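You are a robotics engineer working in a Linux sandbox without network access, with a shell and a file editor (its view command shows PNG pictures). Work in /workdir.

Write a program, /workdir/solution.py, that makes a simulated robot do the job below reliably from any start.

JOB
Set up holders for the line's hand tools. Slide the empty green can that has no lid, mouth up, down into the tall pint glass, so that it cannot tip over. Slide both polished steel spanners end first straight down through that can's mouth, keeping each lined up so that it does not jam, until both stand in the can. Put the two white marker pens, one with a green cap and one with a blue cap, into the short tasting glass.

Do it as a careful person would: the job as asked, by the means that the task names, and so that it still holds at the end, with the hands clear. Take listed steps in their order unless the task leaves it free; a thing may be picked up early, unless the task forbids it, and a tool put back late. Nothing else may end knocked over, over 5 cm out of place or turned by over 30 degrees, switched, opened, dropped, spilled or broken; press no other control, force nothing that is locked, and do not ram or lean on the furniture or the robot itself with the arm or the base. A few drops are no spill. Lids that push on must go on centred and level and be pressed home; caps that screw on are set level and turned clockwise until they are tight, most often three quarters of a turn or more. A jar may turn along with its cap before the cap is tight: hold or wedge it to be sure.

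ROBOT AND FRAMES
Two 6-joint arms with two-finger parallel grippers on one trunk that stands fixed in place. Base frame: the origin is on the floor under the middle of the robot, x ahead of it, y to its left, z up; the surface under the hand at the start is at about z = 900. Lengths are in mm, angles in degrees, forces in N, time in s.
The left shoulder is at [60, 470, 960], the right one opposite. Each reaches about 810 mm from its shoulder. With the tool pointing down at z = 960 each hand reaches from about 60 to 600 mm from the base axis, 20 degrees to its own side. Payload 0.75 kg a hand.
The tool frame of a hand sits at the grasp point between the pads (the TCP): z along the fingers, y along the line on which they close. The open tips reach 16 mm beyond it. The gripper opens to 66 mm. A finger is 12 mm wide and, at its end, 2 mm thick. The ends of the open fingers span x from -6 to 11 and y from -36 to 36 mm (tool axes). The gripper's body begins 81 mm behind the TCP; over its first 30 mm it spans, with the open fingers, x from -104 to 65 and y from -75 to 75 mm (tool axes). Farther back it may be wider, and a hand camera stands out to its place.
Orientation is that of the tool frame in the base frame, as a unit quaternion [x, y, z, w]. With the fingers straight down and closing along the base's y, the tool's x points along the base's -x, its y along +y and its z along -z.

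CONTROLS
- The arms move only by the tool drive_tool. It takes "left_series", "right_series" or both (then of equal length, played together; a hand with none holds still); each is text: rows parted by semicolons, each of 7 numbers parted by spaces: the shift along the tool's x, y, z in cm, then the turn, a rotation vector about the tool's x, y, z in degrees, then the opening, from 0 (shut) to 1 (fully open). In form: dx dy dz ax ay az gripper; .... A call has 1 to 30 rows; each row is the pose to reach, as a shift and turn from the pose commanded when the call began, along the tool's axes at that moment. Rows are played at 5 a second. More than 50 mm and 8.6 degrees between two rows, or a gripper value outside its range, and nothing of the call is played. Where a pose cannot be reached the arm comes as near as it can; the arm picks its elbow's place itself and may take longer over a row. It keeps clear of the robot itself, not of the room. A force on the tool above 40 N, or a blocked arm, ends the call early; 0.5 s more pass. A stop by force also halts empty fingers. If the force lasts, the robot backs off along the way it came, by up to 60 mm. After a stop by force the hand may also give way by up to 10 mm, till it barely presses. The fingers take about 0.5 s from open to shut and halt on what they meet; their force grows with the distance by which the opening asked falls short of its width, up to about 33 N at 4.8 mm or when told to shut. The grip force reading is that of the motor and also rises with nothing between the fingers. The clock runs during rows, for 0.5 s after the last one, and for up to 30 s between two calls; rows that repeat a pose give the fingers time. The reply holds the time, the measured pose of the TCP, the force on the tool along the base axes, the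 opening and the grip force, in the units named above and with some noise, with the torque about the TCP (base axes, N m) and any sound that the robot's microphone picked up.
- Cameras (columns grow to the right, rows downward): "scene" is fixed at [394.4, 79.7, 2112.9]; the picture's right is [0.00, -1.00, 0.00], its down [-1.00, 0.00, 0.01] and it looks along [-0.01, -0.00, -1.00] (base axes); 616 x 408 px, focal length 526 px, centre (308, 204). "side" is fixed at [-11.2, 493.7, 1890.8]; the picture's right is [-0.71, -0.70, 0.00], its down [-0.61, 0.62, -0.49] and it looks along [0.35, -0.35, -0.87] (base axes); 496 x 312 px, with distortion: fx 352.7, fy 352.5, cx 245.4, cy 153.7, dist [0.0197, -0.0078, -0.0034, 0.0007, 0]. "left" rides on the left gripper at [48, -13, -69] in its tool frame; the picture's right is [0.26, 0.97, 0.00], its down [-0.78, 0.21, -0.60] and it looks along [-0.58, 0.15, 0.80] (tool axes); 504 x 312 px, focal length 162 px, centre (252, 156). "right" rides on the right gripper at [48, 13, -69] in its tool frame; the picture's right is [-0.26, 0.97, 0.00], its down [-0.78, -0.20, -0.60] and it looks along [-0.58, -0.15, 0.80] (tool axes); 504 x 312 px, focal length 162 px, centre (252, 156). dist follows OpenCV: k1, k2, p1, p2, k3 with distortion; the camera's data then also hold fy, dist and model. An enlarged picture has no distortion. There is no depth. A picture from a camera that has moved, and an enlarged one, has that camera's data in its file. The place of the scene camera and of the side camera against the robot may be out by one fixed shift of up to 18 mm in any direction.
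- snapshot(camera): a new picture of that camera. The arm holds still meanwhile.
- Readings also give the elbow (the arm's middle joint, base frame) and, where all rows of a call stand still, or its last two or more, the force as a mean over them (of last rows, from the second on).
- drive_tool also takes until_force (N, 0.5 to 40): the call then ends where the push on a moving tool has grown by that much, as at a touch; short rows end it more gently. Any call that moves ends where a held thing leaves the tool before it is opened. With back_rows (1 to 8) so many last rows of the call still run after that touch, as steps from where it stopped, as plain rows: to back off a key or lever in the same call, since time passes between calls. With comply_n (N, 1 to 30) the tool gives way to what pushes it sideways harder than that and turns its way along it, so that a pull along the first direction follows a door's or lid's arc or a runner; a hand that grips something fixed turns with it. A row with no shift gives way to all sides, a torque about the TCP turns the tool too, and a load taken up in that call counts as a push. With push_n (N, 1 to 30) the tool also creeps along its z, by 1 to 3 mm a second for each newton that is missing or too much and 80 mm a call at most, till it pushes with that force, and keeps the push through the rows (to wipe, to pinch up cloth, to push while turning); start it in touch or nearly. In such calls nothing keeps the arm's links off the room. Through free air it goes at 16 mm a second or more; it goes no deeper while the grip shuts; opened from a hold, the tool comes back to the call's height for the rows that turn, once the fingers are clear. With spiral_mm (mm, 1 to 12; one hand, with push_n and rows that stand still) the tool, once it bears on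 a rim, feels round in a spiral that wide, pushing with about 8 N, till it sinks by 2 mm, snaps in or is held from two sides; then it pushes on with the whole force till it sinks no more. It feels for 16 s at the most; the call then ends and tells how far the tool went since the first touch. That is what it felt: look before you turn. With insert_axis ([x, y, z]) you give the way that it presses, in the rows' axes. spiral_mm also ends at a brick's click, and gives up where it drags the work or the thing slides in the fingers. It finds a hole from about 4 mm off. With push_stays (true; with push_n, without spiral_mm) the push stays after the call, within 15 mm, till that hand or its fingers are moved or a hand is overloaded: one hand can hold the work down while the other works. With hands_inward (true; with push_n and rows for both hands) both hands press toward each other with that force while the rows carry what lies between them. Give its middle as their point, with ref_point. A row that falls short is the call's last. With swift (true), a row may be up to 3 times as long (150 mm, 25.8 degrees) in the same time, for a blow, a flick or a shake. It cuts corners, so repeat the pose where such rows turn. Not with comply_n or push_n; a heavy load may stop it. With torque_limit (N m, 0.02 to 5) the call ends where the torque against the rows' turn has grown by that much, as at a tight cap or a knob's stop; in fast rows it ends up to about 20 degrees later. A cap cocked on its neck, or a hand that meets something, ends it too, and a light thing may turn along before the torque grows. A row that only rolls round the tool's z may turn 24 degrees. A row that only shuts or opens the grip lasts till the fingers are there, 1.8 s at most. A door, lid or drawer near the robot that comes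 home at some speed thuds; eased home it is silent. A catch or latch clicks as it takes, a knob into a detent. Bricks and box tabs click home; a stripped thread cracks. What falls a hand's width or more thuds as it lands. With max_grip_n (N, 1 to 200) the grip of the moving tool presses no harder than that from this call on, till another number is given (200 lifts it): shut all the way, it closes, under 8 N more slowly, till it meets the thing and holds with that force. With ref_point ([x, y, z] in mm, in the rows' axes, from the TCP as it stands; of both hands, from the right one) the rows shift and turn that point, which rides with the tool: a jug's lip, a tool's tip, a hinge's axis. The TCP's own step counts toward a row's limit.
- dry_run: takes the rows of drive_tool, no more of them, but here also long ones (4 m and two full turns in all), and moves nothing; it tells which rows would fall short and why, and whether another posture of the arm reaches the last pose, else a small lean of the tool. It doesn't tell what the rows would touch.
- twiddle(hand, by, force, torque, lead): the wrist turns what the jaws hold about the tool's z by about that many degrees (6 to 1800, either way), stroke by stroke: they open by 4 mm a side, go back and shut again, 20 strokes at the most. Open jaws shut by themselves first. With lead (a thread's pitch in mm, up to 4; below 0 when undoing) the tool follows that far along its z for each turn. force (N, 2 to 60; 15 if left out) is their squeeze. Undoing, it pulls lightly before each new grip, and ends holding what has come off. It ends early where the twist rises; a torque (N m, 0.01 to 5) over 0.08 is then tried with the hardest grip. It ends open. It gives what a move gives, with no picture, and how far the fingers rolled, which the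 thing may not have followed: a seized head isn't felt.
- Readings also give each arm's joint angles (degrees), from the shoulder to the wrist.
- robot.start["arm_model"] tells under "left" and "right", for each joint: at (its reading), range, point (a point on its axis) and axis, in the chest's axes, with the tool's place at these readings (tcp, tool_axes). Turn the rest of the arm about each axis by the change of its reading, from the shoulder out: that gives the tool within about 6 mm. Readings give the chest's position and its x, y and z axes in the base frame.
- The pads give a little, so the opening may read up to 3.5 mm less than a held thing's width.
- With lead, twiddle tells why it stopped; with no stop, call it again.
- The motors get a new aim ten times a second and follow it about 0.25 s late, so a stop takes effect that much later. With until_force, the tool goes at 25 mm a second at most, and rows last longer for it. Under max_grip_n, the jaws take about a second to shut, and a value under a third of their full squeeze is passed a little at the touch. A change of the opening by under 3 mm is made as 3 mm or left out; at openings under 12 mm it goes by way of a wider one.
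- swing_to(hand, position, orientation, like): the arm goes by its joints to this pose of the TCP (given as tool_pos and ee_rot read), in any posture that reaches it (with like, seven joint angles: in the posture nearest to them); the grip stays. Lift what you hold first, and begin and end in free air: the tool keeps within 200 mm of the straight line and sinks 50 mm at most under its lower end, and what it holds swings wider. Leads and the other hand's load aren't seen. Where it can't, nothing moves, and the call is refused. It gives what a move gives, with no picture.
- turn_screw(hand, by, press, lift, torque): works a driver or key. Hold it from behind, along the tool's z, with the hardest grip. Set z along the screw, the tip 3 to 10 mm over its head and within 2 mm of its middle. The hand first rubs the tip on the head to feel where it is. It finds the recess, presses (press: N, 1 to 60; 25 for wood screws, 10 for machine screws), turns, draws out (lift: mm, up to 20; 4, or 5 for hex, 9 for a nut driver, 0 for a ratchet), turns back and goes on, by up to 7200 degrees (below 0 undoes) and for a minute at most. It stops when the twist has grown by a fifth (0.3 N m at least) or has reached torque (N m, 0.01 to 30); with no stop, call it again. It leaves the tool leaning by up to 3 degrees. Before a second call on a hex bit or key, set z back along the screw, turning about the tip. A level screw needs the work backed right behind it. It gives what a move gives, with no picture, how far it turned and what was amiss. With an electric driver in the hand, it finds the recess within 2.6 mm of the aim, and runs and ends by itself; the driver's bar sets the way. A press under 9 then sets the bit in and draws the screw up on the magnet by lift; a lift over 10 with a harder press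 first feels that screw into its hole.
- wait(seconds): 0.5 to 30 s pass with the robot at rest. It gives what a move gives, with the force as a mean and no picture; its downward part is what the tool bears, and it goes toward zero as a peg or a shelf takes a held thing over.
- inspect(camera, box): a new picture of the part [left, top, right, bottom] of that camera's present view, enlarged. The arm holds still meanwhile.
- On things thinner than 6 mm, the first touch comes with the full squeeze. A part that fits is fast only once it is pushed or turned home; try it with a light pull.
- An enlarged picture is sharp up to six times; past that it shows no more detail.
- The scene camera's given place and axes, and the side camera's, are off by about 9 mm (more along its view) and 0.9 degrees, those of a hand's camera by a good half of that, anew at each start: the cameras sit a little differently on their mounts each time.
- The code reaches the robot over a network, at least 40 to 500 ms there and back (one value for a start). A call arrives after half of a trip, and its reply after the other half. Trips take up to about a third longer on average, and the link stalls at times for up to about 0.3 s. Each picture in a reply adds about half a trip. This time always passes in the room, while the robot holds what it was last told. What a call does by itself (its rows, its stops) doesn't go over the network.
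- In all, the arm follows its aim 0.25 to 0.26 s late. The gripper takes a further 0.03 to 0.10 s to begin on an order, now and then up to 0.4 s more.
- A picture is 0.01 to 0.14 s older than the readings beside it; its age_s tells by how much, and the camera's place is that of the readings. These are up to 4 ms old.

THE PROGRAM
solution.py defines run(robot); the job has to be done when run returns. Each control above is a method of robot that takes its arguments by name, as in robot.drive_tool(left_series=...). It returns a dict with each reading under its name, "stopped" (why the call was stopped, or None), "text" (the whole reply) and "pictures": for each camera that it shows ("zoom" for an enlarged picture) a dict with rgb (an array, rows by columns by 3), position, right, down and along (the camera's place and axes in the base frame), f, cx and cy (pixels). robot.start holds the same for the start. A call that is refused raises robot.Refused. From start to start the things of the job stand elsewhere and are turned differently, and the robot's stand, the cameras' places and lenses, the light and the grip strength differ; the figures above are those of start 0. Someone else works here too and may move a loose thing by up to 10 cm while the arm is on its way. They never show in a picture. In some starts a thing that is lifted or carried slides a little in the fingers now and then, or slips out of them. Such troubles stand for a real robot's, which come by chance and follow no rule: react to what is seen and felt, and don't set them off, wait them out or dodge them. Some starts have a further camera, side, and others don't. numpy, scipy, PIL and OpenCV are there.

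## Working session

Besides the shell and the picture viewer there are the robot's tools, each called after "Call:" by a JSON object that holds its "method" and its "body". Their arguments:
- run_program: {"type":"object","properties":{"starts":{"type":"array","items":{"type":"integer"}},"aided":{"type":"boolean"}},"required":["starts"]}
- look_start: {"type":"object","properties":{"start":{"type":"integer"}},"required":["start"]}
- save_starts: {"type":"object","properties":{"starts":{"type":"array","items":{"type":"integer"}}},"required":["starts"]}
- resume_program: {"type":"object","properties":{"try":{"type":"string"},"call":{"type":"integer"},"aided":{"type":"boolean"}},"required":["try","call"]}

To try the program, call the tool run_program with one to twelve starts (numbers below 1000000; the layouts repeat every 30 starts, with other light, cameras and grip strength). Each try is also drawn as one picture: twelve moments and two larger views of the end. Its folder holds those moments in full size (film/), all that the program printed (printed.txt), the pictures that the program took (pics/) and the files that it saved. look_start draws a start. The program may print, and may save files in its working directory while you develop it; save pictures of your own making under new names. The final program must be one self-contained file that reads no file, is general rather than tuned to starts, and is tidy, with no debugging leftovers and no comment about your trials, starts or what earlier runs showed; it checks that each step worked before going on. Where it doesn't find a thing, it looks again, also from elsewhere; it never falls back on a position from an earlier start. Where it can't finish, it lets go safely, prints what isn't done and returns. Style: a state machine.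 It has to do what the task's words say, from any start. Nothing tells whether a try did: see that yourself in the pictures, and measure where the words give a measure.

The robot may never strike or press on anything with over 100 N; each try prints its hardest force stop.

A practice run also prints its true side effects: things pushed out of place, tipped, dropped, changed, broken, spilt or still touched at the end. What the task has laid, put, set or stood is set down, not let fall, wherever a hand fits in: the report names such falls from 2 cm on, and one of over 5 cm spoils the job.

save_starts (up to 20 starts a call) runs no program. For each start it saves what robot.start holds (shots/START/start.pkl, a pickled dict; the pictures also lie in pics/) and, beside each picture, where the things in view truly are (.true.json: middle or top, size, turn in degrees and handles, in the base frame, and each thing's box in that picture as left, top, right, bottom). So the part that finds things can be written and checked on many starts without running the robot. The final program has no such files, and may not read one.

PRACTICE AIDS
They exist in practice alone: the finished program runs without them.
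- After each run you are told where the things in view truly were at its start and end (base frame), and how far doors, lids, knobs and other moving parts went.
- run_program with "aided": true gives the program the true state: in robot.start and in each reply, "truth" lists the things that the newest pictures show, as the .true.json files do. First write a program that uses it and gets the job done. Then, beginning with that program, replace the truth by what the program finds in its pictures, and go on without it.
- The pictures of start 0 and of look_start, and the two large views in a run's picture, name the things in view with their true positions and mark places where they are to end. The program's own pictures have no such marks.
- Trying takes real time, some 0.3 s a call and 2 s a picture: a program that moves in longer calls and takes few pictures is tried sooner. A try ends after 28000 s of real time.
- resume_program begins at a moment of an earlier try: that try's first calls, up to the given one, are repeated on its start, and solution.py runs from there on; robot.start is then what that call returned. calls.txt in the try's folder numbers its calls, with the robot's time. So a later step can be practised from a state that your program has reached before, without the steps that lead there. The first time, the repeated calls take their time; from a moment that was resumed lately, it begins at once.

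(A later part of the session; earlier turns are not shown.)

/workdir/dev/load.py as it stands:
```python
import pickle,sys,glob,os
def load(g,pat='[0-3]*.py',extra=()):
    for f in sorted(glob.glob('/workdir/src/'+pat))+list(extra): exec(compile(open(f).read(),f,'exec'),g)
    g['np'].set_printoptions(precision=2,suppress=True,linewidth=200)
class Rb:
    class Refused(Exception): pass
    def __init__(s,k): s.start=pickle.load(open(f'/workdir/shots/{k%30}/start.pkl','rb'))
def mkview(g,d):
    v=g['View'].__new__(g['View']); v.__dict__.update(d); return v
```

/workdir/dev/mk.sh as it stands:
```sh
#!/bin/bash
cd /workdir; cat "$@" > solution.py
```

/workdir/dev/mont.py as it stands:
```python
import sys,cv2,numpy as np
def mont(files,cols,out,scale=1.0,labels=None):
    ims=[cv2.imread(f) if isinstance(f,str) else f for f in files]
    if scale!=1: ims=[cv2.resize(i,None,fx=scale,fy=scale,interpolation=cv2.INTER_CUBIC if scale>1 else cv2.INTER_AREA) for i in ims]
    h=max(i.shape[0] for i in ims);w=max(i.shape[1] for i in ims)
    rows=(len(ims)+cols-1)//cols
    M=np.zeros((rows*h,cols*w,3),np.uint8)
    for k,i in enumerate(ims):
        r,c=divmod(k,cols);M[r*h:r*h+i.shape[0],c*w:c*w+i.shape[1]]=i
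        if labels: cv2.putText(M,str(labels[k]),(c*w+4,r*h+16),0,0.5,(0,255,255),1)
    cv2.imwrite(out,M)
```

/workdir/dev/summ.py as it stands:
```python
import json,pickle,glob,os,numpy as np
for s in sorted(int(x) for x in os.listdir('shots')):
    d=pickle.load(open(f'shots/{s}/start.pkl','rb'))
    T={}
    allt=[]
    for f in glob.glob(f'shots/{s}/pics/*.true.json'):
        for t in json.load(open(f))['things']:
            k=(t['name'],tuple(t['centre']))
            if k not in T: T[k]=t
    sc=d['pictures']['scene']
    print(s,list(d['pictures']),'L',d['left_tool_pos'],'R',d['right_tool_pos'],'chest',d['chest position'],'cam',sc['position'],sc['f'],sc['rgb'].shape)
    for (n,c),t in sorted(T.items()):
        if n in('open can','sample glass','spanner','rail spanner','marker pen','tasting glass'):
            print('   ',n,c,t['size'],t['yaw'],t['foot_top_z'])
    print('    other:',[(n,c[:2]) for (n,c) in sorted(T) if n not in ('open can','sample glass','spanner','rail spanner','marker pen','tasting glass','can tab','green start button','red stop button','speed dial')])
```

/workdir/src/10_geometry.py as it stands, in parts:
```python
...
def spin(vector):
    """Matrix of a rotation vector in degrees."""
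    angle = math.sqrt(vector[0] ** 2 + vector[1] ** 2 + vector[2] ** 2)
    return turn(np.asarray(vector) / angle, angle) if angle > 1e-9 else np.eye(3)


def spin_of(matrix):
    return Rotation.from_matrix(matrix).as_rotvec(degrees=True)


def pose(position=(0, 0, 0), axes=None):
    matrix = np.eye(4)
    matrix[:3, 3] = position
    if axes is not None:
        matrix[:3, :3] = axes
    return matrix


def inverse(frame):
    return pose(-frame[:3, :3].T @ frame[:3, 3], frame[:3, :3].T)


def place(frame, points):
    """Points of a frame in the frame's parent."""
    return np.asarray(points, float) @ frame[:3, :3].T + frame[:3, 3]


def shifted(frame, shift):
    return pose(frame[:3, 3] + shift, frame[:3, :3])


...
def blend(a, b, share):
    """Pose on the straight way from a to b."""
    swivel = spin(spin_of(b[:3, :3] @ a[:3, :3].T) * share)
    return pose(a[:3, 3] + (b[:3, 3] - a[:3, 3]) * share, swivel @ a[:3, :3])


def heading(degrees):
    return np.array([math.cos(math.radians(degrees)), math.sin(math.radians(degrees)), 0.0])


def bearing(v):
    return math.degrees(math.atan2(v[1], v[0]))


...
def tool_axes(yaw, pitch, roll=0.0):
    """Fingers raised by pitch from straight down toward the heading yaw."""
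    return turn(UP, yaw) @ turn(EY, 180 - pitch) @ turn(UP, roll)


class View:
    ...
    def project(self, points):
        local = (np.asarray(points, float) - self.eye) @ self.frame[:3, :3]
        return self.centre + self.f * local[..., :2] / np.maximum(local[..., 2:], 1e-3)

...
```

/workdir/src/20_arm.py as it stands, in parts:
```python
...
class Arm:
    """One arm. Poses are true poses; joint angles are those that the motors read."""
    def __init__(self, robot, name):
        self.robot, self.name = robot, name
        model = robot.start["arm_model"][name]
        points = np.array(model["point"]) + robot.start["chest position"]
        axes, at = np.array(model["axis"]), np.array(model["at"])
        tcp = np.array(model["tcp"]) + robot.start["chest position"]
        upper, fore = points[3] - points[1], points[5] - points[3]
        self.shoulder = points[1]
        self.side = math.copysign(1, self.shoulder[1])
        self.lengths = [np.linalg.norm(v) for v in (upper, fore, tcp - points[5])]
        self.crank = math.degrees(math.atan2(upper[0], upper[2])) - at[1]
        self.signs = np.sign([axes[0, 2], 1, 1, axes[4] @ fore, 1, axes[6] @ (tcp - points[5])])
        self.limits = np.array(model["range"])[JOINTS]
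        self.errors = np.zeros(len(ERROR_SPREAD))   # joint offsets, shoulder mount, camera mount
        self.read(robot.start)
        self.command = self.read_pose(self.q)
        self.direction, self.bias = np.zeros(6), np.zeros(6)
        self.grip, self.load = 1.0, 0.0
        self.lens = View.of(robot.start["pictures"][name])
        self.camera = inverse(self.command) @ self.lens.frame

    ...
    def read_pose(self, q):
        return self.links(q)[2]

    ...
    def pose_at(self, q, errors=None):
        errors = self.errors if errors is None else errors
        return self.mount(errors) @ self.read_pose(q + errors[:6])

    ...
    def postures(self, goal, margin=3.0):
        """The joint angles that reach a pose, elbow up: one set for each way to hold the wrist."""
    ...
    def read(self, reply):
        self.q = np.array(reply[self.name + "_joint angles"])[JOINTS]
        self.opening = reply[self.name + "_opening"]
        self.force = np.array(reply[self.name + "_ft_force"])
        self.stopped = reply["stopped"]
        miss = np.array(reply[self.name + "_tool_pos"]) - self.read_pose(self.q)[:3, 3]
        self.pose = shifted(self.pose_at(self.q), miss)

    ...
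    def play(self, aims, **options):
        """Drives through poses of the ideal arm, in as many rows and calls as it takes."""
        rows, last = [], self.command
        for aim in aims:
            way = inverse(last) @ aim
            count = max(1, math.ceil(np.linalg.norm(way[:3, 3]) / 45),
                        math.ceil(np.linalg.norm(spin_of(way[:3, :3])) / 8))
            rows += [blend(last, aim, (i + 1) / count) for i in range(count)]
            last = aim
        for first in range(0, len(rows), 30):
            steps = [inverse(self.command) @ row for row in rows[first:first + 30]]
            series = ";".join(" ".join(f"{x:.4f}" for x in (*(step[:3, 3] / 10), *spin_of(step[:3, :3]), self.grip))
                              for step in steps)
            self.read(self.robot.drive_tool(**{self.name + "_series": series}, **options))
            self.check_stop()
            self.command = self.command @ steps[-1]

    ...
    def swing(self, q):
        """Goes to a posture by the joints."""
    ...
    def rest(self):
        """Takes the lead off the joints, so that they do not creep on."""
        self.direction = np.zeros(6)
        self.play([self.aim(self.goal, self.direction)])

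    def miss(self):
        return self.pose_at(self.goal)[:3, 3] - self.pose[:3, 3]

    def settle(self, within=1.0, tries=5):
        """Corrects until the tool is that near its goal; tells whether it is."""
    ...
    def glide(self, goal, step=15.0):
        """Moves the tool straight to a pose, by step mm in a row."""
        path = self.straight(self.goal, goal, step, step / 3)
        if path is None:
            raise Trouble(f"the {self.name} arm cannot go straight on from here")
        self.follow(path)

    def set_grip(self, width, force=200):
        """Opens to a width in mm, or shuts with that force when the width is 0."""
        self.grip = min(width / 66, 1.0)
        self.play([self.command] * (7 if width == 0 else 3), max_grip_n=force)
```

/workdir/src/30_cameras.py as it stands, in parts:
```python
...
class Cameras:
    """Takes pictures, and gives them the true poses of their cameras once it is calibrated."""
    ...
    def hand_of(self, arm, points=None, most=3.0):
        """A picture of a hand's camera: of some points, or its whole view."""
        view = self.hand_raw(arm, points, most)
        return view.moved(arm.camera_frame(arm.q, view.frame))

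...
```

View /workdir/start0/pics/000_scene.png

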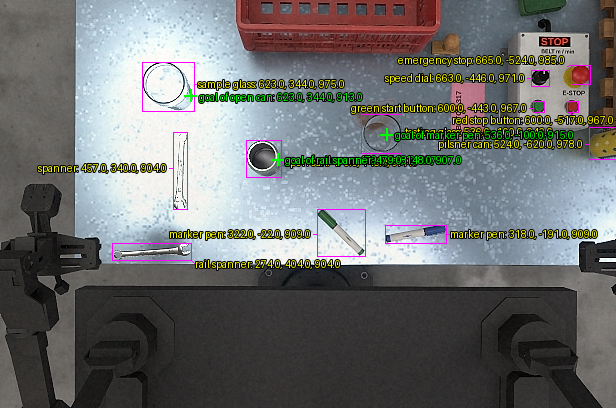

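View /workdir/start0/pics/000_side.png

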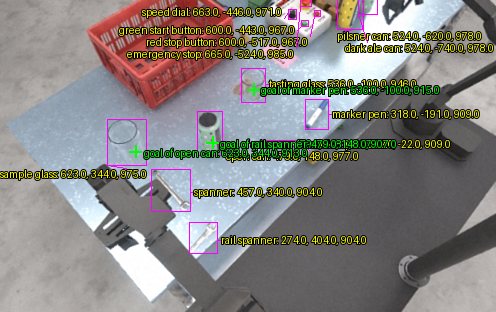

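```bash
cd /workdir; python3 dev/summ.py | grep -v other | awk '{ if ($1 ~ /^[0-9]+$/) printf "\n%s: ", $1; else {gsub(/\[[^]]*\] /,"",$0); printf "%s |", $0} }' | sed 's/    //g; s/marker pen/pen/g; s/sample glass/pint/; s/tasting glass/tast/; s/open can/can/; s/rail spanner/sp/; s/spanner/sp/; s/\[[^]]*\]//g' | cut -c1-260
```

```text
0: pen (318.0, -191.0, 909.0) -79.0  |pen (322.0, -22.0, 909.0) 46.0  |can (479.0, 148.0, 977.0) 120.0  |sp (274.0, 404.0, 904.0) -85.0  |pint (623.0, 344.0, 975.0) -19.0  |sp (457.0, 340.0, 904.0) 178.0  |tast (536.0, -100.0, 946.0) -37.0  |
1: pen (366.0, -91.0, 909.0) -78.0  |pen (484.0, -275.0, 909.0) 103.0  |can (379.0, 41.0, 977.0) 103.0  |sp (314.0, 332.0, 904.0) -90.0  |pint (568.0, 277.0, 975.0) -150.0  |sp (431.0, 221.0, 904.0) -59.0  |tast (606.0, -60.0, 946.0) 50.0  |
2: pen (319.0, 27.0, 909.0) 157.0  |pen (443.0, -80.0, 909.0) -171.0  |can (452.0, 96.0, 977.0) 178.0  |sp (300.0, 269.0, 904.0) -63.0  |pint (519.0, 225.0, 975.0) 3.0  |sp (496.0, 324.0, 904.0) 164.0  |tast (621.0, 7.0, 946.0) -117.0  |
3: pen (312.0, -154.0, 909.0) 144.0  |pen (359.0, -304.0, 909.0) 56.0  |can (469.0, 39.0, 977.0) -84.0  |sp (308.0, 245.0, 904.0) 73.0  |pint (634.0, 240.0, 975.0) 101.0  |sp (487.0, 190.0, 904.0) -150.0  |tast (632.0, -98.0, 946.0) -24.0  |
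4: pen (411.0, 16.0, 909.0) 85.0  |pen (525.0, -234.0, 909.0) -19.0  |can (521.0, 97.0, 977.0) -166.0  |sp (344.0, 194.0, 904.0) 109.0  |pint (672.0, 116.0, 975.0) 153.0  |sp (504.0, 340.0, 904.0) -40.0  |tast (599.0, -72.0, 946.0) 124.0  |
5: pen (319.0, -269.0, 909.0) -111.0  |pen (426.0, -283.0, 909.0) -48.0  |can (323.0, -41.0, 977.0) -16.0  |sp (316.0, 228.0, 904.0) -97.0  |pint (544.0, 159.0, 975.0) -9.0  |sp (380.0, 213.0, 904.0) -89.0  |tast (509.0, -124.0, 946.0) 133.0  |
6: pen (305.0, -197.0, 909.0) -108.0  |pen (422.0, -225.0, 909.0) -108.0  |can (379.0, -17.0, 977.0) 164.0  |sp (327.0, 146.0, 904.0) -89.0  |pint (585.0, 281.0, 975.0) 145.0  |sp (416.0, 324.0, 904.0) 85.0  |tast (501.0, -90.0, 946.0) -172.0  |
7: pen (373.0, 1.0, 909.0) -88.0  |pen (462.0, -245.0, 909.0) 175.0  |can (478.0, 25.0, 977.0) -169.0  |sp (320.0, 309.0, 904.0) 138.0  |pint (635.0, 180.0, 975.0) 117.0  |sp (444.0, 201.0, 904.0) -95.0  |tast (601.0, -177.0, 946.0) -46.0  |
8: pen (485.0, -235.0, 909.0) 140.0  |pen (582.0, -209.0, 909.0) -83.0  |can (574.0, -15.0, 977.0) -97.0  |sp (447.0, 212.0, 904.0) 143.0  |pint (680.0, 195.0, 975.0) -117.0  |sp (546.0, 85.0, 904.0) 17.0  |tast (732.0, -170.0, 946.0) -81.0  |
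9: pen (360.0, -115.0, 909.0) 136.0  |pen (492.0, -206.0, 909.0) -122.0  |can (430.0, 47.0, 977.0) -137.0  |sp (324.0, 162.0, 904.0) 16.0  |pint (636.0, 173.0, 975.0) -58.0  |sp (471.0, 277.0, 904.0) 73.0  |tast (612.0, -175.0, 946.0) -28.0  |
10: pen (360.0, -277.0, 909.0) -172.0  |pen (404.0, -134.0, 909.0) 170.0  |can (394.0, -8.0, 977.0) 99.0  |sp (330.0, 150.0, 904.0) -90.0  |pint (540.0, 147.0, 975.0) -153.0  |sp (396.0, 200.0, 904.0) 94.0  |tast (563.0, -69.0, 946.0) 28.0  |
11: pen (372.0, -122.0, 909.0) -4.0  |pen (382.0, -230.0, 909.0) 49.0  |can (422.0, -10.0, 977.0) 38.0  |sp (341.0, 324.0, 904.0) 122.0  |pint (542.0, 105.0, 975.0) 169.0  |sp (441.0, 342.0, 904.0) -100.0  |tast (566.0, -57.0, 946.0) -149.0  |
12: pen (305.0, 28.0, 909.0) -130.0  |pen (443.0, -120.0, 909.0) -1.0  |can (484.0, 158.0, 977.0) -82.0  |sp (305.0, 266.0, 904.0) -63.0  |pint (560.0, 259.0, 975.0) -82.0  |sp (468.0, 324.0, 904.0) -98.0  |tast (517.0, 46.0, 946.0) -159.0  |
13: pen (299.0, -2.0, 909.0) -176.0  |pen (454.0, -231.0, 909.0) -88.0  |can (486.0, 41.0, 977.0) -25.0  |sp (321.0, 162.0, 904.0) -120.0  |pint (550.0, 167.0, 975.0) -55.0  |sp (465.0, 313.0, 904.0) -7.0  |tast (563.0, -170.0, 946.0) -98.0  |
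14: pen (441.0, 121.0, 909.0) 73.0  |pen (486.0, -124.0, 909.0) -62.0  |can (549.0, 150.0, 977.0) -90.0  |sp (307.0, 230.0, 904.0) 128.0  |pint (623.0, 267.0, 975.0) -147.0  |sp (449.0, 311.0, 904.0) 59.0  |tast (647.0, -47.0, 946.0) -23.0  |
15: pen (297.0, -188.0, 909.0) -118.0  |pen (399.0, -147.0, 909.0) 124.0  |can (406.0, -9.0, 977.0) 178.0  |sp (314.0, 105.0, 904.0) -35.0  |pint (587.0, 176.0, 975.0) -16.0  |sp (366.0, 266.0, 904.0) 117.0  |tast (572.0, -130.0, 946.0) -80.0  |
16: pen (387.0, 15.0, 909.0) -89.0  |pen (427.0, -251.0, 909.0) -25.0  |can (470.0, 55.0, 977.0) 15.0  |sp (353.0, 246.0, 904.0) -32.0  |pint (584.0, 211.0, 975.0) 131.0  |sp (486.0, 285.0, 904.0) -91.0  |tast (579.0, -35.0, 946.0) -73.0  |
17: pen (412.0, -48.0, 909.0) -178.0  |pen (438.0, -209.0, 909.0) 130.0  |can (458.0, 86.0, 977.0) -51.0  |sp (411.0, 311.0, 904.0) -113.0  |pint (701.0, 153.0, 975.0) -93.0  |sp (505.0, 346.0, 904.0) -86.0  |tast (657.0, -151.0, 946.0) -168.0  |
18: pen (365.0, -214.0, 909.0) 151.0  |pen (491.0, -172.0, 909.0) -114.0  |can (419.0, 22.0, 977.0) 116.0  |sp (293.0, 220.0, 904.0) 60.0  |pint (651.0, 218.0, 975.0) 143.0  |sp (471.0, 340.0, 904.0) 14.0  |tast (637.0, -44.0, 946.0) -97.0  |
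19: pen (448.0, -53.0, 909.0) -101.0  |pen (522.0, -232.0, 909.0) -146.0  |can (546.0, -25.0, 977.0) 85.0  |sp (379.0, 159.0, 904.0) -19.0  |pint (651.0, 274.0, 975.0) -144.0  |sp (527.0, 135.0, 904.0) -71.0  |tast (657.0, -219.0, 946.0) 79.0  |
20: pen (366.0, -156.0, 909.0) -157.0  |pen (545.0, -63.0, 909.0) -17.0  |can (408.0, -5.0, 977.0) -160.0  |sp (382.0, 360.0, 904.0) 91.0  |pint (610.0, 220.0, 975.0) -29.0  |sp (507.0, 362.0, 904.0) -171.0  |tast (679.0, -95.0, 946.0) 19.0  |
21: pen (409.0, -86.0, 909.0) -76.0  |pen (480.0, -180.0, 909.0) -110.0  |can (539.0, 0.0, 977.0) -90.0  |sp (372.0, 148.0, 904.0) 107.0  |pint (649.0, 92.0, 975.0) -128.0  |sp (475.0, 183.0, 904.0) 80.0  |tast (646.0, -269.0, 946.0) 71.0  |
22: pen (267.0, -84.0, 909.0) -86.0  |pen (358.0, -248.0, 909.0) -73.0  |can (395.0, 37.0, 977.0) -65.0  |sp (276.0, 213.0, 904.0) -106.0  |pint (536.0, 204.0, 975.0) -145.0  |sp (410.0, 227.0, 904.0) 70.0  |tast (573.0, -16.0, 946.0) 39.0  |
23: pen (310.0, 30.0, 909.0) 1.0  |pen (390.0, -129.0, 909.0) -99.0  |can (479.0, -15.0, 977.0) -43.0  |sp (280.0, 314.0, 904.0) -72.0  |pint (611.0, 223.0, 975.0) 120.0  |sp (393.0, 283.0, 904.0) -77.0  |tast (533.0, -144.0, 946.0) 170.0  |
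24: pen (327.0, 10.0, 909.0) 154.0  |pen (500.0, -136.0, 909.0) 152.0  |can (416.0, 126.0, 977.0) 156.0  |sp (305.0, 260.0, 904.0) 106.0  |pint (543.0, 306.0, 975.0) -17.0  |sp (426.0, 304.0, 904.0) 97.0  |tast (545.0, 4.0, 946.0) -164.0  |
25: pen (378.0, -265.0, 909.0) -89.0  |pen (482.0, -264.0, 909.0) -21.0  |can (464.0, -76.0, 977.0) 40.0  |sp (357.0, 106.0, 904.0) -121.0  |pint (587.0, 57.0, 975.0) 27.0  |sp (475.0, 84.0, 904.0) -102.0  |tast (630.0, -166.0, 946.0) -59.0  |
26: pen (461.0, -259.0, 909.0) -17.0  |pen (465.0, -133.0, 909.0) -141.0  |can (437.0, -6.0, 977.0) 77.0  |sp (333.0, 286.0, 904.0) -102.0  |pint (620.0, 158.0, 975.0) 14.0  |sp (419.0, 145.0, 904.0) 95.0  |tast (600.0, -123.0, 946.0) -122.0  |
27: pen (279.0, -84.0, 909.0) 91.0  |pen (438.0, -180.0, 909.0) 122.0  |can (485.0, -21.0, 977.0) 145.0  |sp (299.0, 194.0, 904.0) 42.0  |pint (580.0, 272.0, 975.0) 107.0  |sp (447.0, 157.0, 904.0) 69.0  |tast (606.0, -245.0, 946.0) -62.0  |
28: pen (297.0, -341.0, 909.0) -24.0  |pen (440.0, -366.0, 909.0) 28.0  |can (467.0, -35.0, 977.0) -157.0  |sp (329.0, 52.0, 904.0) 37.0  |pint (571.0, 1.0, 975.0) 179.0  |sp (488.0, 177.0, 904.0) 164.0  |tast (638.0, -114.0, 946.0) -133.0  |
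29: pen (309.0, -180.0, 909.0) 130.0  |pen (473.0, -89.0, 909.0) 69.0  |can (441.0, 55.0, 977.0) -162.0  |sp (304.0, 208.0, 904.0) 39.0  |pint (642.0, 182.0, 975.0) 139.0  |sp (483.0, 239.0, 904.0) -108.0  |tast (572.0, -92.0, 946.0) 85.0  |
```

```bash
cd /workdir; cat > dev/mkcal.py <<'E'
"""collects calibrations of earlier runs into dev/cal.py (dev only)"""
import pickle,glob,re,numpy as np
out={}
for f in sorted(glob.glob('/workdir/runs/*/log.pkl')):
    d=pickle.load(open(f,'rb'))
    if not isinstance(d,dict) or 'err' not in d: continue
    k=d.get('key')
    if k is None:
        s=int(re.search(r'start(\d+)',f).group(1))
        st=pickle.load(open(f'/workdir/shots/{s}/start.pkl','rb')); k=tuple(st['pictures']['scene']['position'])
    out[tuple(round(float(x),1) for x in k)]=[[round(float(x),4) for x in e] for e in d['err']]
open('/workdir/dev/cal.py','w').write('KNOWN_CAL='+repr(out)+'\n')
print(len(out))
E
python3 dev/mkcal.py
cat > dev/harness.py <<'E'

import pickle,time
np.set_printoptions(precision=1,suppress=True,linewidth=200)
class Spy:
    def __init__(s,robot):
        s.r=robot; s.start=robot.start; s.Refused=robot.Refused; s.truth=robot.start.get('truth'); s.last=robot.start; s.n=0
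    def __getattr__(s,name):
        def call(**k):
            r=getattr(s.r,name)(**k); s.n+=1
            if r.get('truth'): s.truth=r['truth']
            s.last=r
            return r
        return call
def start_key(robot): return tuple(round(float(x),1) for x in robot.start['pictures']['scene']['position'])
def quick_cal(robot,arms,C):
    e=KNOWN_CAL.get(start_key(robot))
    if e is None: return False
    C.errors=np.array(e[0])
    for a,x in zip(arms,e[1:]):
        a.errors=np.array(x); a.pose=a.pose_at(a.q); a.goal=a.q.copy()
    return True
SHOTS=[]
def keep(label,view,robot,**more):
    SHOTS.append(dict(label=label,view=dict(view.__dict__),truth=robot.truth,**more))
    cv2.imwrite(f'v{len(SHOTS):02d}_{label}.png',view.rgb[...,::-1])
def dump(**more): pickle.dump(dict(shots=SHOTS,**more),open('log.pkl','wb'))
def true_of(robot,name): return [t for t in robot.truth if t['name']==name]
E
cat > exp/e4.py <<'E'

def go(a,p):
    q=a.postures(p); a.swing(min(q,key=lambda q:abs(q-a.q).max()))
def run(robot):
    robot=Spy(robot)
    L,R=arms=[Arm(robot,'left'),Arm(robot,'right')]; C=Cameras(robot,arms); assert quick_cal(robot,arms,C)
    can=np.array(true_of(robot,'open can')[0]['centre']); pint=np.array(true_of(robot,'sample glass')[0]['centre'])
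    print(true_of(robot,'open can'))
    def box(p,r): return np.array(p)+r*np.array(list(itertools.product((-1,1),repeat=3)))
    def st(tag): 
        print(tag,'pos',L.pose[:3,3],'miss',L.miss(),'F',L.force,'open',L.opening,[(t['centre'],t.get('tilt')) for t in true_of(robot,'open can')])
    top=np.array([can[0],can[1],1054.])
    yo=bearing(can-R.shoulder)
    go(R,pose(top-170*heading(yo)+[0,0,-20],tool_axes(yo,80,0))); R.rest()
    keep('can',C.hand_of(R,box(top,25),6),robot)
    y=bearing(can-L.shoulder); A=tool_axes(y,60)
    G=pose(top+[0,0,-1],A)
    go(L,shifted(G,[0,0,70])); L.glide(shifted(G,[0,0,30])); L.settle(); 
    keep('own',C.hand_of(L),robot); st('hover')
    L.glide(G,5); st('down'); L.settle(); st('settled')
    keep('own',C.hand_of(L),robot)
    keep('side',C.hand_of(R,box(top,40),6),robot)
    L.set_grip(0,8); print(robot.last['text'])
    keep('side',C.hand_of(R,box(top,40),6),robot); st('shut')
    L.glide(shifted(G,[0,0,165]),15)
    keep('side',C.hand_of(R),robot); st('up')
    y2=bearing(pint-L.shoulder); H=pose([pint[0],pint[1],1218],tool_axes(y2,60))
    L.glide(H,20); L.settle()
    yo=bearing(pint-R.shoulder)
    go(R,pose(np.array([pint[0],pint[1],1120])-280*heading(yo),tool_axes(yo,85,0))); R.rest()
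    ptop=np.array([pint[0],pint[1],1070])
    keep('side',C.hand_of(R,box(ptop,100),6),robot); st('over')
    for z in (1180,1150,1130,1110,1090,1075,1062):
        L.glide(pose([pint[0],pint[1],z],H[:3,:3]),5)
        keep(f'z{z}',C.hand_of(R,box(ptop-[0,0,40],100),6),robot); st(z)
        if L.miss()[2]<-9: break
    L.set_grip(66); keep('rel',C.hand_of(R,box(ptop-[0,0,40],100),6),robot); st('rel')
    L.glide(shifted(L.pose,[0,0,60]),10); keep('rel',C.hand_of(R,box(ptop-[0,0,40],100),6),robot); st('end')
    dump()
E
dev/mk.sh src/[0-3]*.py dev/cal.py dev/harness.py exp/e4.py
```

```text
2
```

Call:
{"method": "run_program", "body": {"starts": [0], "aided": true}}

```text
start 0: the program crashed; ended at 32 s after 22 calls; force stops 0; side effects: none; picture: runs/007_start0/film.png
truly, at the start (base frame, mm): open can middle [479.0, 148.0, 977.0], turned 120.0 degrees; sample glass middle [623.0, 344.0, 975.0], turned -19.0 degrees; spanner middle [457.0, 340.0, 904.0], turned 178.0 degrees; rail spanner middle [274.0, 404.0, 904.0], turned -85.0 degrees; marker pen middle [322.0, -22.0, 909.0], turned 46.0 degrees; tasting glass middle [536.0, -100.0, 946.0], turned -37.0 degrees; marker pen middle [318.0, -191.0, 909.0], turned -79.0 degrees; can tab middle [535.0, -619.0, 1054.0], turned to -0.0 degrees (shut 0.0, open 85.0); pilsner can middle [524.0, -620.0, 978.0], turned -85.0 degrees; green start button middle [600.0, -443.0, 967.0], slid to -0.0 (shut 0.0, open 5.0); red stop button middle [600.0, -517.0, 967.0], slid to -0.0 (shut 0.0, open 5.0); dark ale can middle [612.0, -661.0, 1023.0], turned 28.0 degrees; dark ale can middle [524.0, -740.0, 978.0], turned -50.0 degrees; emergency stop middle [665.0, -524.0, 985.0], slid to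 0.0 (shut 0.0, open 7.0); speed dial middle [663.0, -446.0, 971.0], turned to 0.0 degrees (shut -60.0, open 60.0); dark ale can middle [612.0, -728.0, 1023.0], turned -3.0 degrees
truly, at the end (base frame, mm): open can middle [483.0, 150.0, 977.0], turned 111.0 degrees; sample glass middle [623.0, 344.0, 975.0], turned -19.0 degrees; spanner middle [457.0, 340.0, 904.0], turned 178.0 degrees; rail spanner middle [274.0, 404.0, 904.0], turned -85.0 degrees; marker pen middle [322.0, -22.0, 909.0], turned 46.0 degrees; tasting glass middle [536.0, -100.0, 946.0], turned -37.0 degrees; marker pen middle [318.0, -191.0, 909.0], turned -79.0 degrees; batch card middle [600.0, -310.0, 901.0], turned 0.0 degrees
truly, parts that move: can tab turns from 0 (shut) to 85 (open) degrees: -0 at the start, -0 to -0 on the way, -0 at the end; green start button slides from 0 (shut) to 5 (open) mm: -0 at the start, -0 to -0 on the way, -0 at the end; red stop button slides from 0 (shut) to 5 (open) mm: -0 at the start, -0 to -0 on the way, -0 at the end; emergency stop slides from 0 (shut) to 7 (open) mm: 0 at the start, 0 to 0 on the way, 0 at the end; speed dial turns from -60 (shut) to 60 (open) degrees: 0 at the start, 0 to 0 on the way, 0 at the end
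[{'name': 'open can', 'centre': [479.0, 148.0, 977.0], 'size': [66.0, 66.0, 154.0], 'yaw': 120.0, 'tilt': 0, 'foot_top_z': [900.0, 1054.0]}]
hover pos [ 479.3  147.9 1084.4] miss [-0.3  0.1 -1.4] F [-4.3  1.5 -2. ] open 65.9 [([479.0, 148.0, 977.0], 0)]
down pos [ 480.1  147.7 1052.1] miss [-1.1  0.3  0.9] F [ 1.2 -2.4  8.1] open 65.9 [([479.0, 149.0, 977.0], 0)]
settled pos [ 478.4  148.2 1052.2] miss [ 0.6 -0.2  0.8] F [ 2.8 -3.2 -4.1] open 65.9 [([480.0, 149.0, 977.0], 0)]
clock: 28.9
left_tool_pos: [475.7, 147.4, 1052.2]
left_ee_rot: [0.296, 0.816, -0.153, 0.473]
left_ft_force: [2.5, -4.1, 0.0]
left_mean force: [1.4, -2.68, -0.33]
left_torque: [0.13, 0.01, -0.01]
left_opening: 61.1
left_gripper_force: 7.3
left_joint angles: [37.8, 2.5, 0.0, 107.8, 0.6, 10.2, -2.6]
left_elbow: [117.0, 426.0, 1257.1]
right_tool_pos: [402.2, -7.0, 1034.5]
right_ee_rot: [-0.308, 0.707, 0.311, 0.555]
right_ft_force: [0.9, 1.0, -1.9]
right_mean force: [1.04, 0.54, -0.91]
right_torque: [0.09, -0.06, 0.0]
right_opening: 65.9
right_gripper_force: 0.1
right_joint angles: [53.9, 13.7, 0.0, 109.6, 2.7, -22.4, 3.4]
right_elbow: [136.1, -366.2, 1237.1]
left joints allow a turn about the tool's z of: [180.0, -180.0]
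chest position: [0.2, 0.1, 959.8]
chest axes: [[1.0, 0.0, 0.0], [0.0, 1.0, 0.0], [0.0, 0.0, 1.0]]
shut pos [ 478.1  148.3 1052.6] miss [ 0.9 -0.3  0.4] F [ 2.5 -4.1  0. ] open 61.1 [([479.0, 149.0, 977.0], 0)]
Traceback (most recent call last):
  File "solution.py", line 590, in run
    L.glide(shifted(G,[0,0,165]),15)
    ~~~~~~~^^^^^^^^^^^^^^^^^^^^^^^^^
  File "solution.py", line 359, in glide
    self.follow(path)
    ~~~~~~~~~~~^^^^^^
  File "solution.py", line 316, in follow
    self.play(aims + aims[-1:])
    ~~~~~~~~~^^^^^^^^^^^^^^^^^^
  File "solution.py", line 304, in play
    self.check_stop()
    ~~~~~~~~~~~~~~~^^
  File "solution.py", line 288, in check_stop
    raise Trouble(f"the {self.name} arm was stopped: {self.stopped}")
<run_path>.Trouble: the left arm was stopped: stopped in row 5 (left hand): the held thing left the tool; the commanded pose is now the measured one
```

```bash
cd /workdir; ls runs/007_start0; python3 -c "
import sys,glob; sys.path.insert(0,'dev')
from mont import mont
f=sorted(glob.glob('runs/007_start0/v*.png')); mont(f,3,'view/a.png',1.0,[x[-12:] for x in f])
import cv2; print([cv2.imread(x).shape for x in f])"
```

```text
calls.txt
film
film.png
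pics
printed.txt
solution.py
v01_can.png
v02_own.png
v03_own.png
v04_side.png
v05_side.png
[(312, 504, 3), (312, 504, 3), (312, 504, 3), (312, 504, 3), (312, 504, 3)]
```

View /workdir/view/a.png

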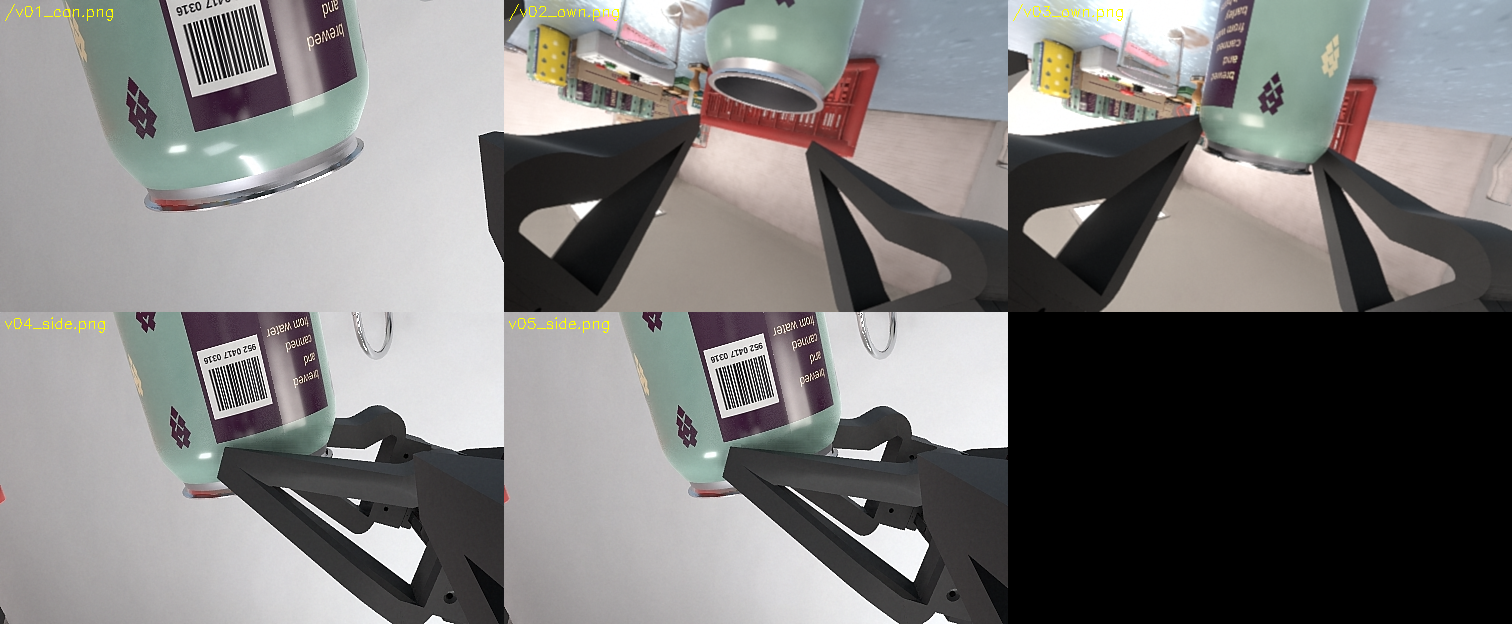

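```bash
cd /workdir; cat >> dev/harness.py <<'E'
def go(a,p):
    q=a.postures(p); a.swing(min(q,key=lambda q:abs(q-a.q).max()))
def box(p,r): return np.array(p)+r*np.array(list(itertools.product((-1,1),repeat=3)))
def run(robot):
    try: experiment(Spy(robot))
    finally: dump()
E
cat > exp/e5.py <<'E'

def experiment(robot):
    L,R=arms=[Arm(robot,'left'),Arm(robot,'right')]; C=Cameras(robot,arms); assert quick_cal(robot,arms,C)
    can=np.array(true_of(robot,'open can')[0]['centre'])
    top=np.array([can[0],can[1],1054.])
    y=bearing(can-L.shoulder)
    go(R,pose(top-170*heading(y+90)+[0,0,-20],tool_axes(y+90,80,0))); R.rest()
    for pitch in (60,85):
        A=tool_axes(y,pitch)
        G=pose(top,A)
        go(L,shifted(G,[0,0,70])); L.glide(shifted(G,[0,0,30])); L.settle()
        for dz in (14,11,8,5,2,-1):
            L.glide(shifted(G,[0,0,dz]),5); L.settle(0.7)
            L.set_grip(0,8); keep(f'p{pitch}_{dz}',C.hand_of(R,box(top,35),6),robot,L=L.pose)
            print(pitch,dz,L.pose[:3,3]-top,L.opening,robot.last.get('left_gripper_force'),[(t['centre'],t.get('tilt')) for t in true_of(robot,'open can')])
            L.set_grip(66)
        L.glide(shifted(G,[0,0,70]))
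E
dev/mk.sh src/[0-3]*.py dev/cal.py dev/harness.py exp/e5.py
```

```text
(no output)
```

Call:
{"method": "run_program", "body": {"starts": [0], "aided": true}}

```text
start 0: the program crashed; ended at 91 s after 58 calls; force stops 0; side effects: empty tipped; reject crate is still touched; picture: runs/008_start0/film.png
truly, at the start (base frame, mm): open can middle [479.0, 148.0, 977.0], turned 120.0 degrees; sample glass middle [623.0, 344.0, 975.0], turned -19.0 degrees; spanner middle [457.0, 340.0, 904.0], turned 178.0 degrees; rail spanner middle [274.0, 404.0, 904.0], turned -85.0 degrees; marker pen middle [322.0, -22.0, 909.0], turned 46.0 degrees; tasting glass middle [536.0, -100.0, 946.0], turned -37.0 degrees; marker pen middle [318.0, -191.0, 909.0], turned -79.0 degrees; can tab middle [535.0, -619.0, 1054.0], turned to -0.0 degrees (shut 0.0, open 85.0); pilsner can middle [524.0, -620.0, 978.0], turned -85.0 degrees; green start button middle [600.0, -443.0, 967.0], slid to -0.0 (shut 0.0, open 5.0); red stop button middle [600.0, -517.0, 967.0], slid to -0.0 (shut 0.0, open 5.0); dark ale can middle [612.0, -661.0, 1023.0], turned 28.0 degrees; dark ale can middle [524.0, -740.0, 978.0], turned -50.0 degrees; emergency stop middle [665.0, -524.0, 985.0], slid to 0.0 (shut 0.0, open 7.0); speed dial middle [663.0, -446.0, 971.0], turned to 0.0 degrees (shut -60.0, open 60.0); dark ale can middle [612.0, -728.0, 1023.0], turned -3.0 degrees
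truly, at the end (base frame, mm): open can middle [643.0, 90.0, 933.0], turned -110.0 degrees; sample glass middle [623.0, 344.0, 975.0], turned -19.0 degrees; spanner middle [457.0, 340.0, 904.0], turned 178.0 degrees; rail spanner middle [274.0, 404.0, 904.0], turned -85.0 degrees; marker pen middle [322.0, -22.0, 909.0], turned 46.0 degrees; tasting glass middle [536.0, -100.0, 946.0], turned -37.0 degrees; marker pen middle [318.0, -191.0, 909.0], turned -79.0 degrees; reject crate middle [900.0, -1.0, 985.0], turned -95.0 degrees; rubber stamp middle [740.0, -254.0, 939.0], turned -90.0 degrees; batch card middle [600.0, -310.0, 901.0], turned 0.0 degrees
truly, parts that move: can tab turns from 0 (shut) to 85 (open) degrees: -0 at the start, -0 to -0 on the way, -0 at the end; green start button slides from 0 (shut) to 5 (open) mm: -0 at the start, -0 to -0 on the way, -0 at the end; red stop button slides from 0 (shut) to 5 (open) mm: -0 at the start, -0 to -0 on the way, -0 at the end; emergency stop slides from 0 (shut) to 7 (open) mm: 0 at the start, 0 to 0 on the way, 0 at the end; speed dial turns from -60 (shut) to 60 (open) degrees: 0 at the start, 0 to 0 on the way, 0 at the end
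60 14 [ 1.9  0.6 19. ] 0.0 None [([470.0, 155.0, 979.0], 7)]
60 11 [-0.1 -2.6 14.9] 47.4 None [([477.0, 149.0, 978.0], 1)]
60 8 [ 1.6  2.2 10. ] 53.1 None [([480.0, 152.0, 978.0], 0)]
60 5 [ 0.1 -1.   6.5] 54.9 None [([479.0, 150.0, 978.0], 1)]
60 2 [-0.  -0.7  2.4] 57.8 None [([479.0, 149.0, 977.0], 0)]
Traceback (most recent call last):
  File "solution.py", line 570, in run
    try: experiment(Spy(robot))
         ~~~~~~~~~~^^^^^^^^^^^^
  File "solution.py", line 584, in experiment
    L.glide(shifted(G,[0,0,dz]),5); L.settle(0.7)
                                    ~~~~~~~~^^^^^
  File "solution.py", line 351, in settle
    self.play([self.aim(self.goal, 0.8 * self.direction)] * 2)
    ~~~~~~~~~^^^^^^^^^^^^^^^^^^^^^^^^^^^^^^^^^^^^^^^^^^^^^^^^^
  File "solution.py", line 303, in play
    self.read(self.robot.drive_tool(**{self.name + "_series": series}, **options))
              ~~~~~~~~~~~~~~~~~~~~~^^^^^^^^^^^^^^^^^^^^^^^^^^^^^^^^^^^^^^^^^^^^^^
  File "solution.py", line 547, in call
    r=getattr(s.r,name)(**k); s.n+=1
Refused: 930699.8702 is not a number from -150 to 150
```

```bash
cd /workdir; cat > dev/show.py <<'E'
import sys,glob,cv2; sys.path.insert(0,'/workdir/dev')
from mont import mont
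# show.py RUNDIR glob cols scale [rot]
f=sorted(glob.glob(f'/workdir/runs/{sys.argv[1]}/{sys.argv[2]}')); 
ims=[cv2.imread(x) for x in f]
if len(sys.argv)>5: ims=[i[::-1,::-1].copy() for i in ims]
mont(ims,int(sys.argv[3]),'/workdir/view/a.png',float(sys.argv[4]),[x.split('/')[-1][:-4] for x in f]); print(len(f))
E
python3 dev/show.py 008_start0 'v*.png' 3 1 rot; sed -n 1,14p runs/008_start0/calls.txt | cut -c1-220
```

```text
5
1 3.5 s swing_to
2 4.6 s drive_tool
3 7.3 s swing_to
4 9.0 s drive_tool
5 10.3 s drive_tool
6 11.6 s drive_tool
7 12.9 s drive_tool
8 14.2 s drive_tool
9 15.5 s drive_tool
10 17.4 s drive_tool
11 18.7 s drive_tool
12 20.0 s drive_tool
13 21.3 s drive_tool
14 22.7 s drive_tool
```

View /workdir/view/a.png

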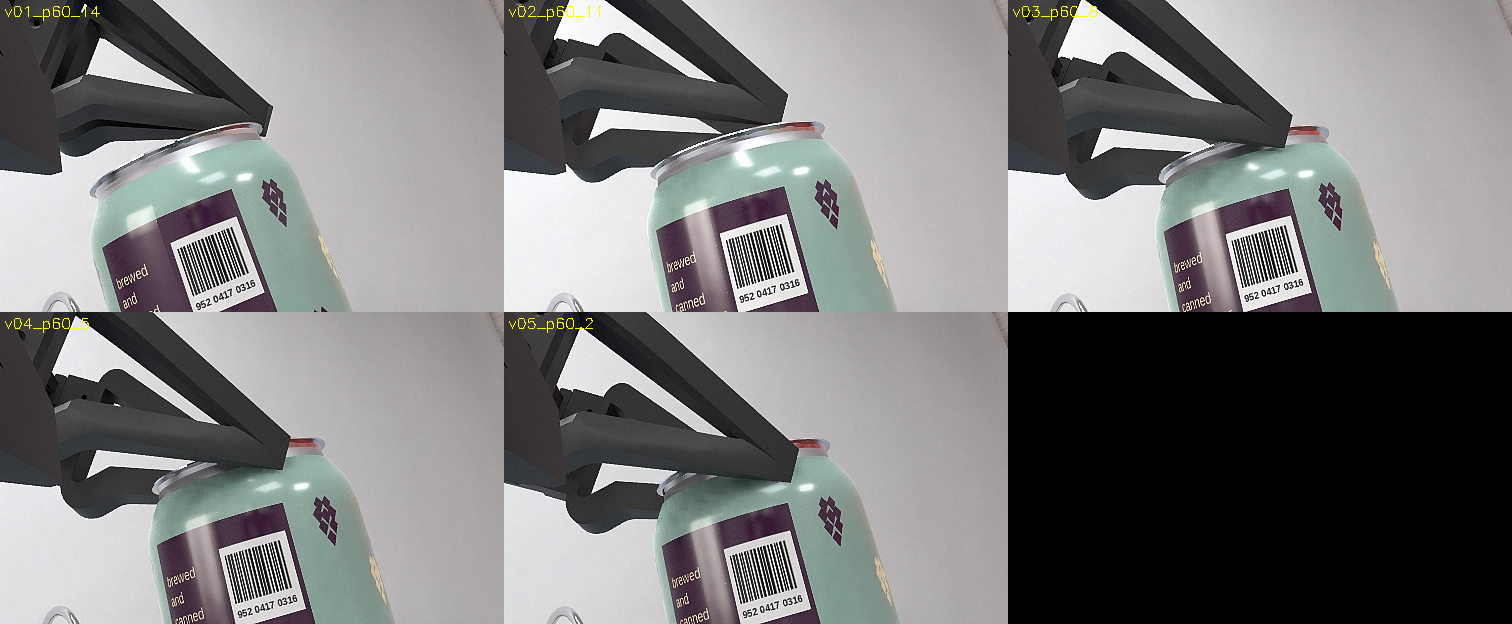

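```bash
cd /workdir; python3 - <<'E'
import re
p='src/20_arm.py'; s=open(p).read()
s=s.replace("""            steps = [inverse(self.command) @ row for row in rows[first:first + 30]]
""","""            batch = rows[first:first + 30]
            steps = [inverse(self.command) @ row for row in batch]
""").replace("self.command = self.command @ steps[-1]","self.command = batch[-1]")
s=s.replace("""        self.command = self.read_pose(self.q)
        self.direction, self.bias""","""        self.goal, self.command = self.q.copy(), self.read_pose(self.q)
        self.direction, self.bias""")
open(p,'w').write(s)
p='src/10_geometry.py'; s=open(p).read()
s=s.replace("""    swivel = spin(spin_of(b[:3, :3] @ a[:3, :3].T) * share)
    return pose(a[:3, 3] + (b[:3, 3] - a[:3, 3]) * share, swivel @ a[:3, :3])""","""    swivel = spin(spin_of(a[:3, :3] @ b[:3, :3].T) * (1 - share))
    return pose(a[:3, 3] + (b[:3, 3] - a[:3, 3]) * share, swivel @ b[:3, :3])""")
open(p,'w').write(s)
E
cat > /tmp/f.py <<'E'
import sys; sys.path.insert(0,'/workdir/dev')
from load import *; from mont import mont
load(globals())
d=pickle.load(open('/workdir/runs/008_start0/log.pkl','rb'))['shots']
ims=[]
for s,op in zip(d[2:4],(53.1,54.9)):
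    v=mkview(globals(),s['view']); im=cv2.resize(v.rgb[...,::-1],None,fx=2,fy=2,interpolation=cv2.INTER_CUBIC).copy()
    T=s['L']; side=np.sign((v.eye-T[:3,3])@T[:3,1])
    for z in range(-64,17,10):
        for x in range(-30,31,10):
            p=v.project(place(T,[x,side*(op/2+2+(16-z)*0.1),z]))*2
            cv2.circle(im,tuple(int(round(c)) for c in p),2 if x else 3,(0,255,255) if x>=0 else (255,255,0),-1)
    c=np.array(s['truth'][0]['centre']) 
    for z,r in ((1054,29.35),(1047,27.5),(1034,33)):
        for a in range(0,360,6):
            p=v.project(np.array([c[0],c[1],z])+r*heading(a))*2; cv2.circle(im,tuple(int(round(c)) for c in p),1,(0,0,255),-1)
    ims.append(im[::-1,::-1][:460,:760].copy())
mont(ims,2,'/workdir/view/a.png')
E
python3 /tmp/f.py
```

```text
(no output)
```

View /workdir/view/a.png

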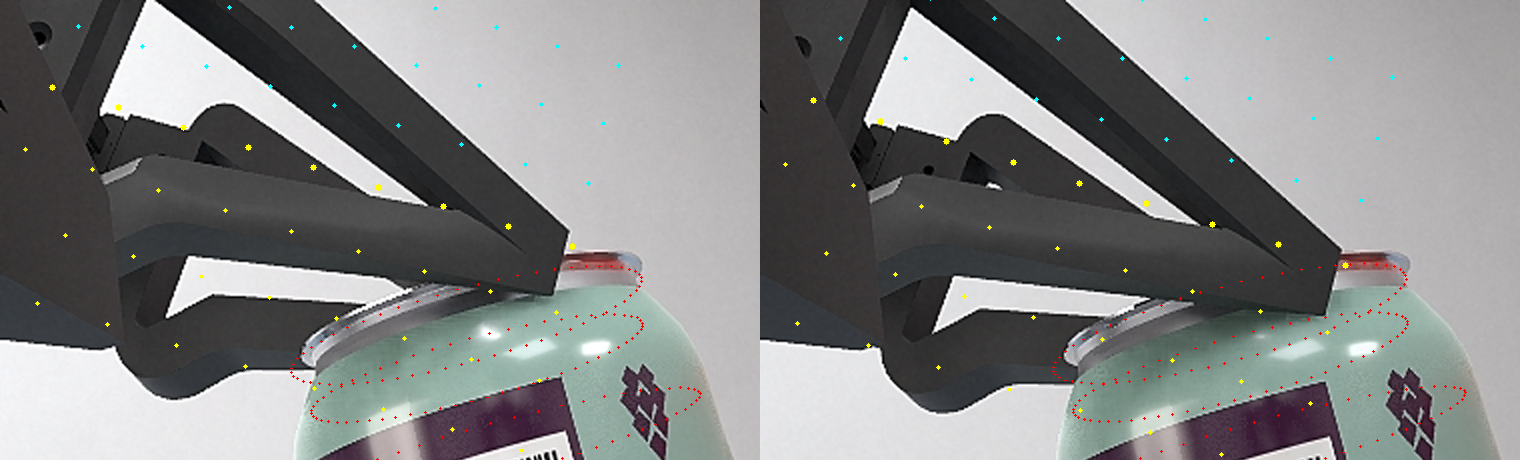

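```bash
cd /workdir
cat > exp/e4.py <<'E'

def experiment(robot):
    L,R=arms=[Arm(robot,'left'),Arm(robot,'right')]; C=Cameras(robot,arms); assert quick_cal(robot,arms,C)
    can=np.array(true_of(robot,'open can')[0]['centre']); pint=np.array(true_of(robot,'sample glass')[0]['centre'])
    def st(tag): 
        print(tag,'pos',L.pose[:3,3],'miss',L.miss(),'F',L.force,'open',L.opening,[(t['centre'],t.get('tilt')) for t in true_of(robot,'open can')],robot.n)
    top=np.array([can[0],can[1],1054.])
    y=bearing(can-L.shoulder); A=tool_axes(y,70)
    go(R,pose(top-170*heading(y+90)+[0,0,-20],tool_axes(y+90,80,0))); R.rest()
    G=pose(top+[0,0,6.5]-3*heading(y),A)
    go(L,shifted(G,[0,0,70])); L.glide(shifted(G,[0,0,30])); L.settle(); 
    st('hover')
    L.glide(G,5); st('down'); L.settle(); st('settled')
    L.set_grip(0,12)
    keep('side',C.hand_of(R,box(top,40),6),robot); st('shut')
    L.glide(shifted(G,[0,0,165]),15)
    st('up')
    y2=bearing(pint-L.shoulder); H=pose(np.array([pint[0],pint[1],1228])-3*heading(y2),tool_axes(y2,70))
    L.glide(H,20); L.settle()
    yo=bearing(pint-R.shoulder)
    go(R,pose(np.array([pint[0],pint[1],1120])-280*heading(yo),tool_axes(yo,85,0))); R.rest()
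    ptop=np.array([pint[0],pint[1],1070])
    keep('side',C.hand_of(R,box(ptop,100),6),robot); st('over')
    for z in (1180,1150,1130,1110,1090,1075):
        L.glide(pose([H[0,3],H[1,3],z],H[:3,:3]),5)
        keep(f'z{z}',C.hand_of(R,box(ptop-[0,0,40],100),6),robot); st(z)
        if L.miss()[2]<-9: break
    L.set_grip(66); keep('rel',C.hand_of(R,box(ptop-[0,0,40],100),6),robot); st('rel')
    L.glide(shifted(L.pose,[0,0,60]),10); keep('rel',C.hand_of(R,box(ptop-[0,0,40],100),6),robot); st('end')
E
dev/mk.sh src/[0-3]*.py dev/cal.py dev/harness.py exp/e4.py
```

```text
(no output)
```

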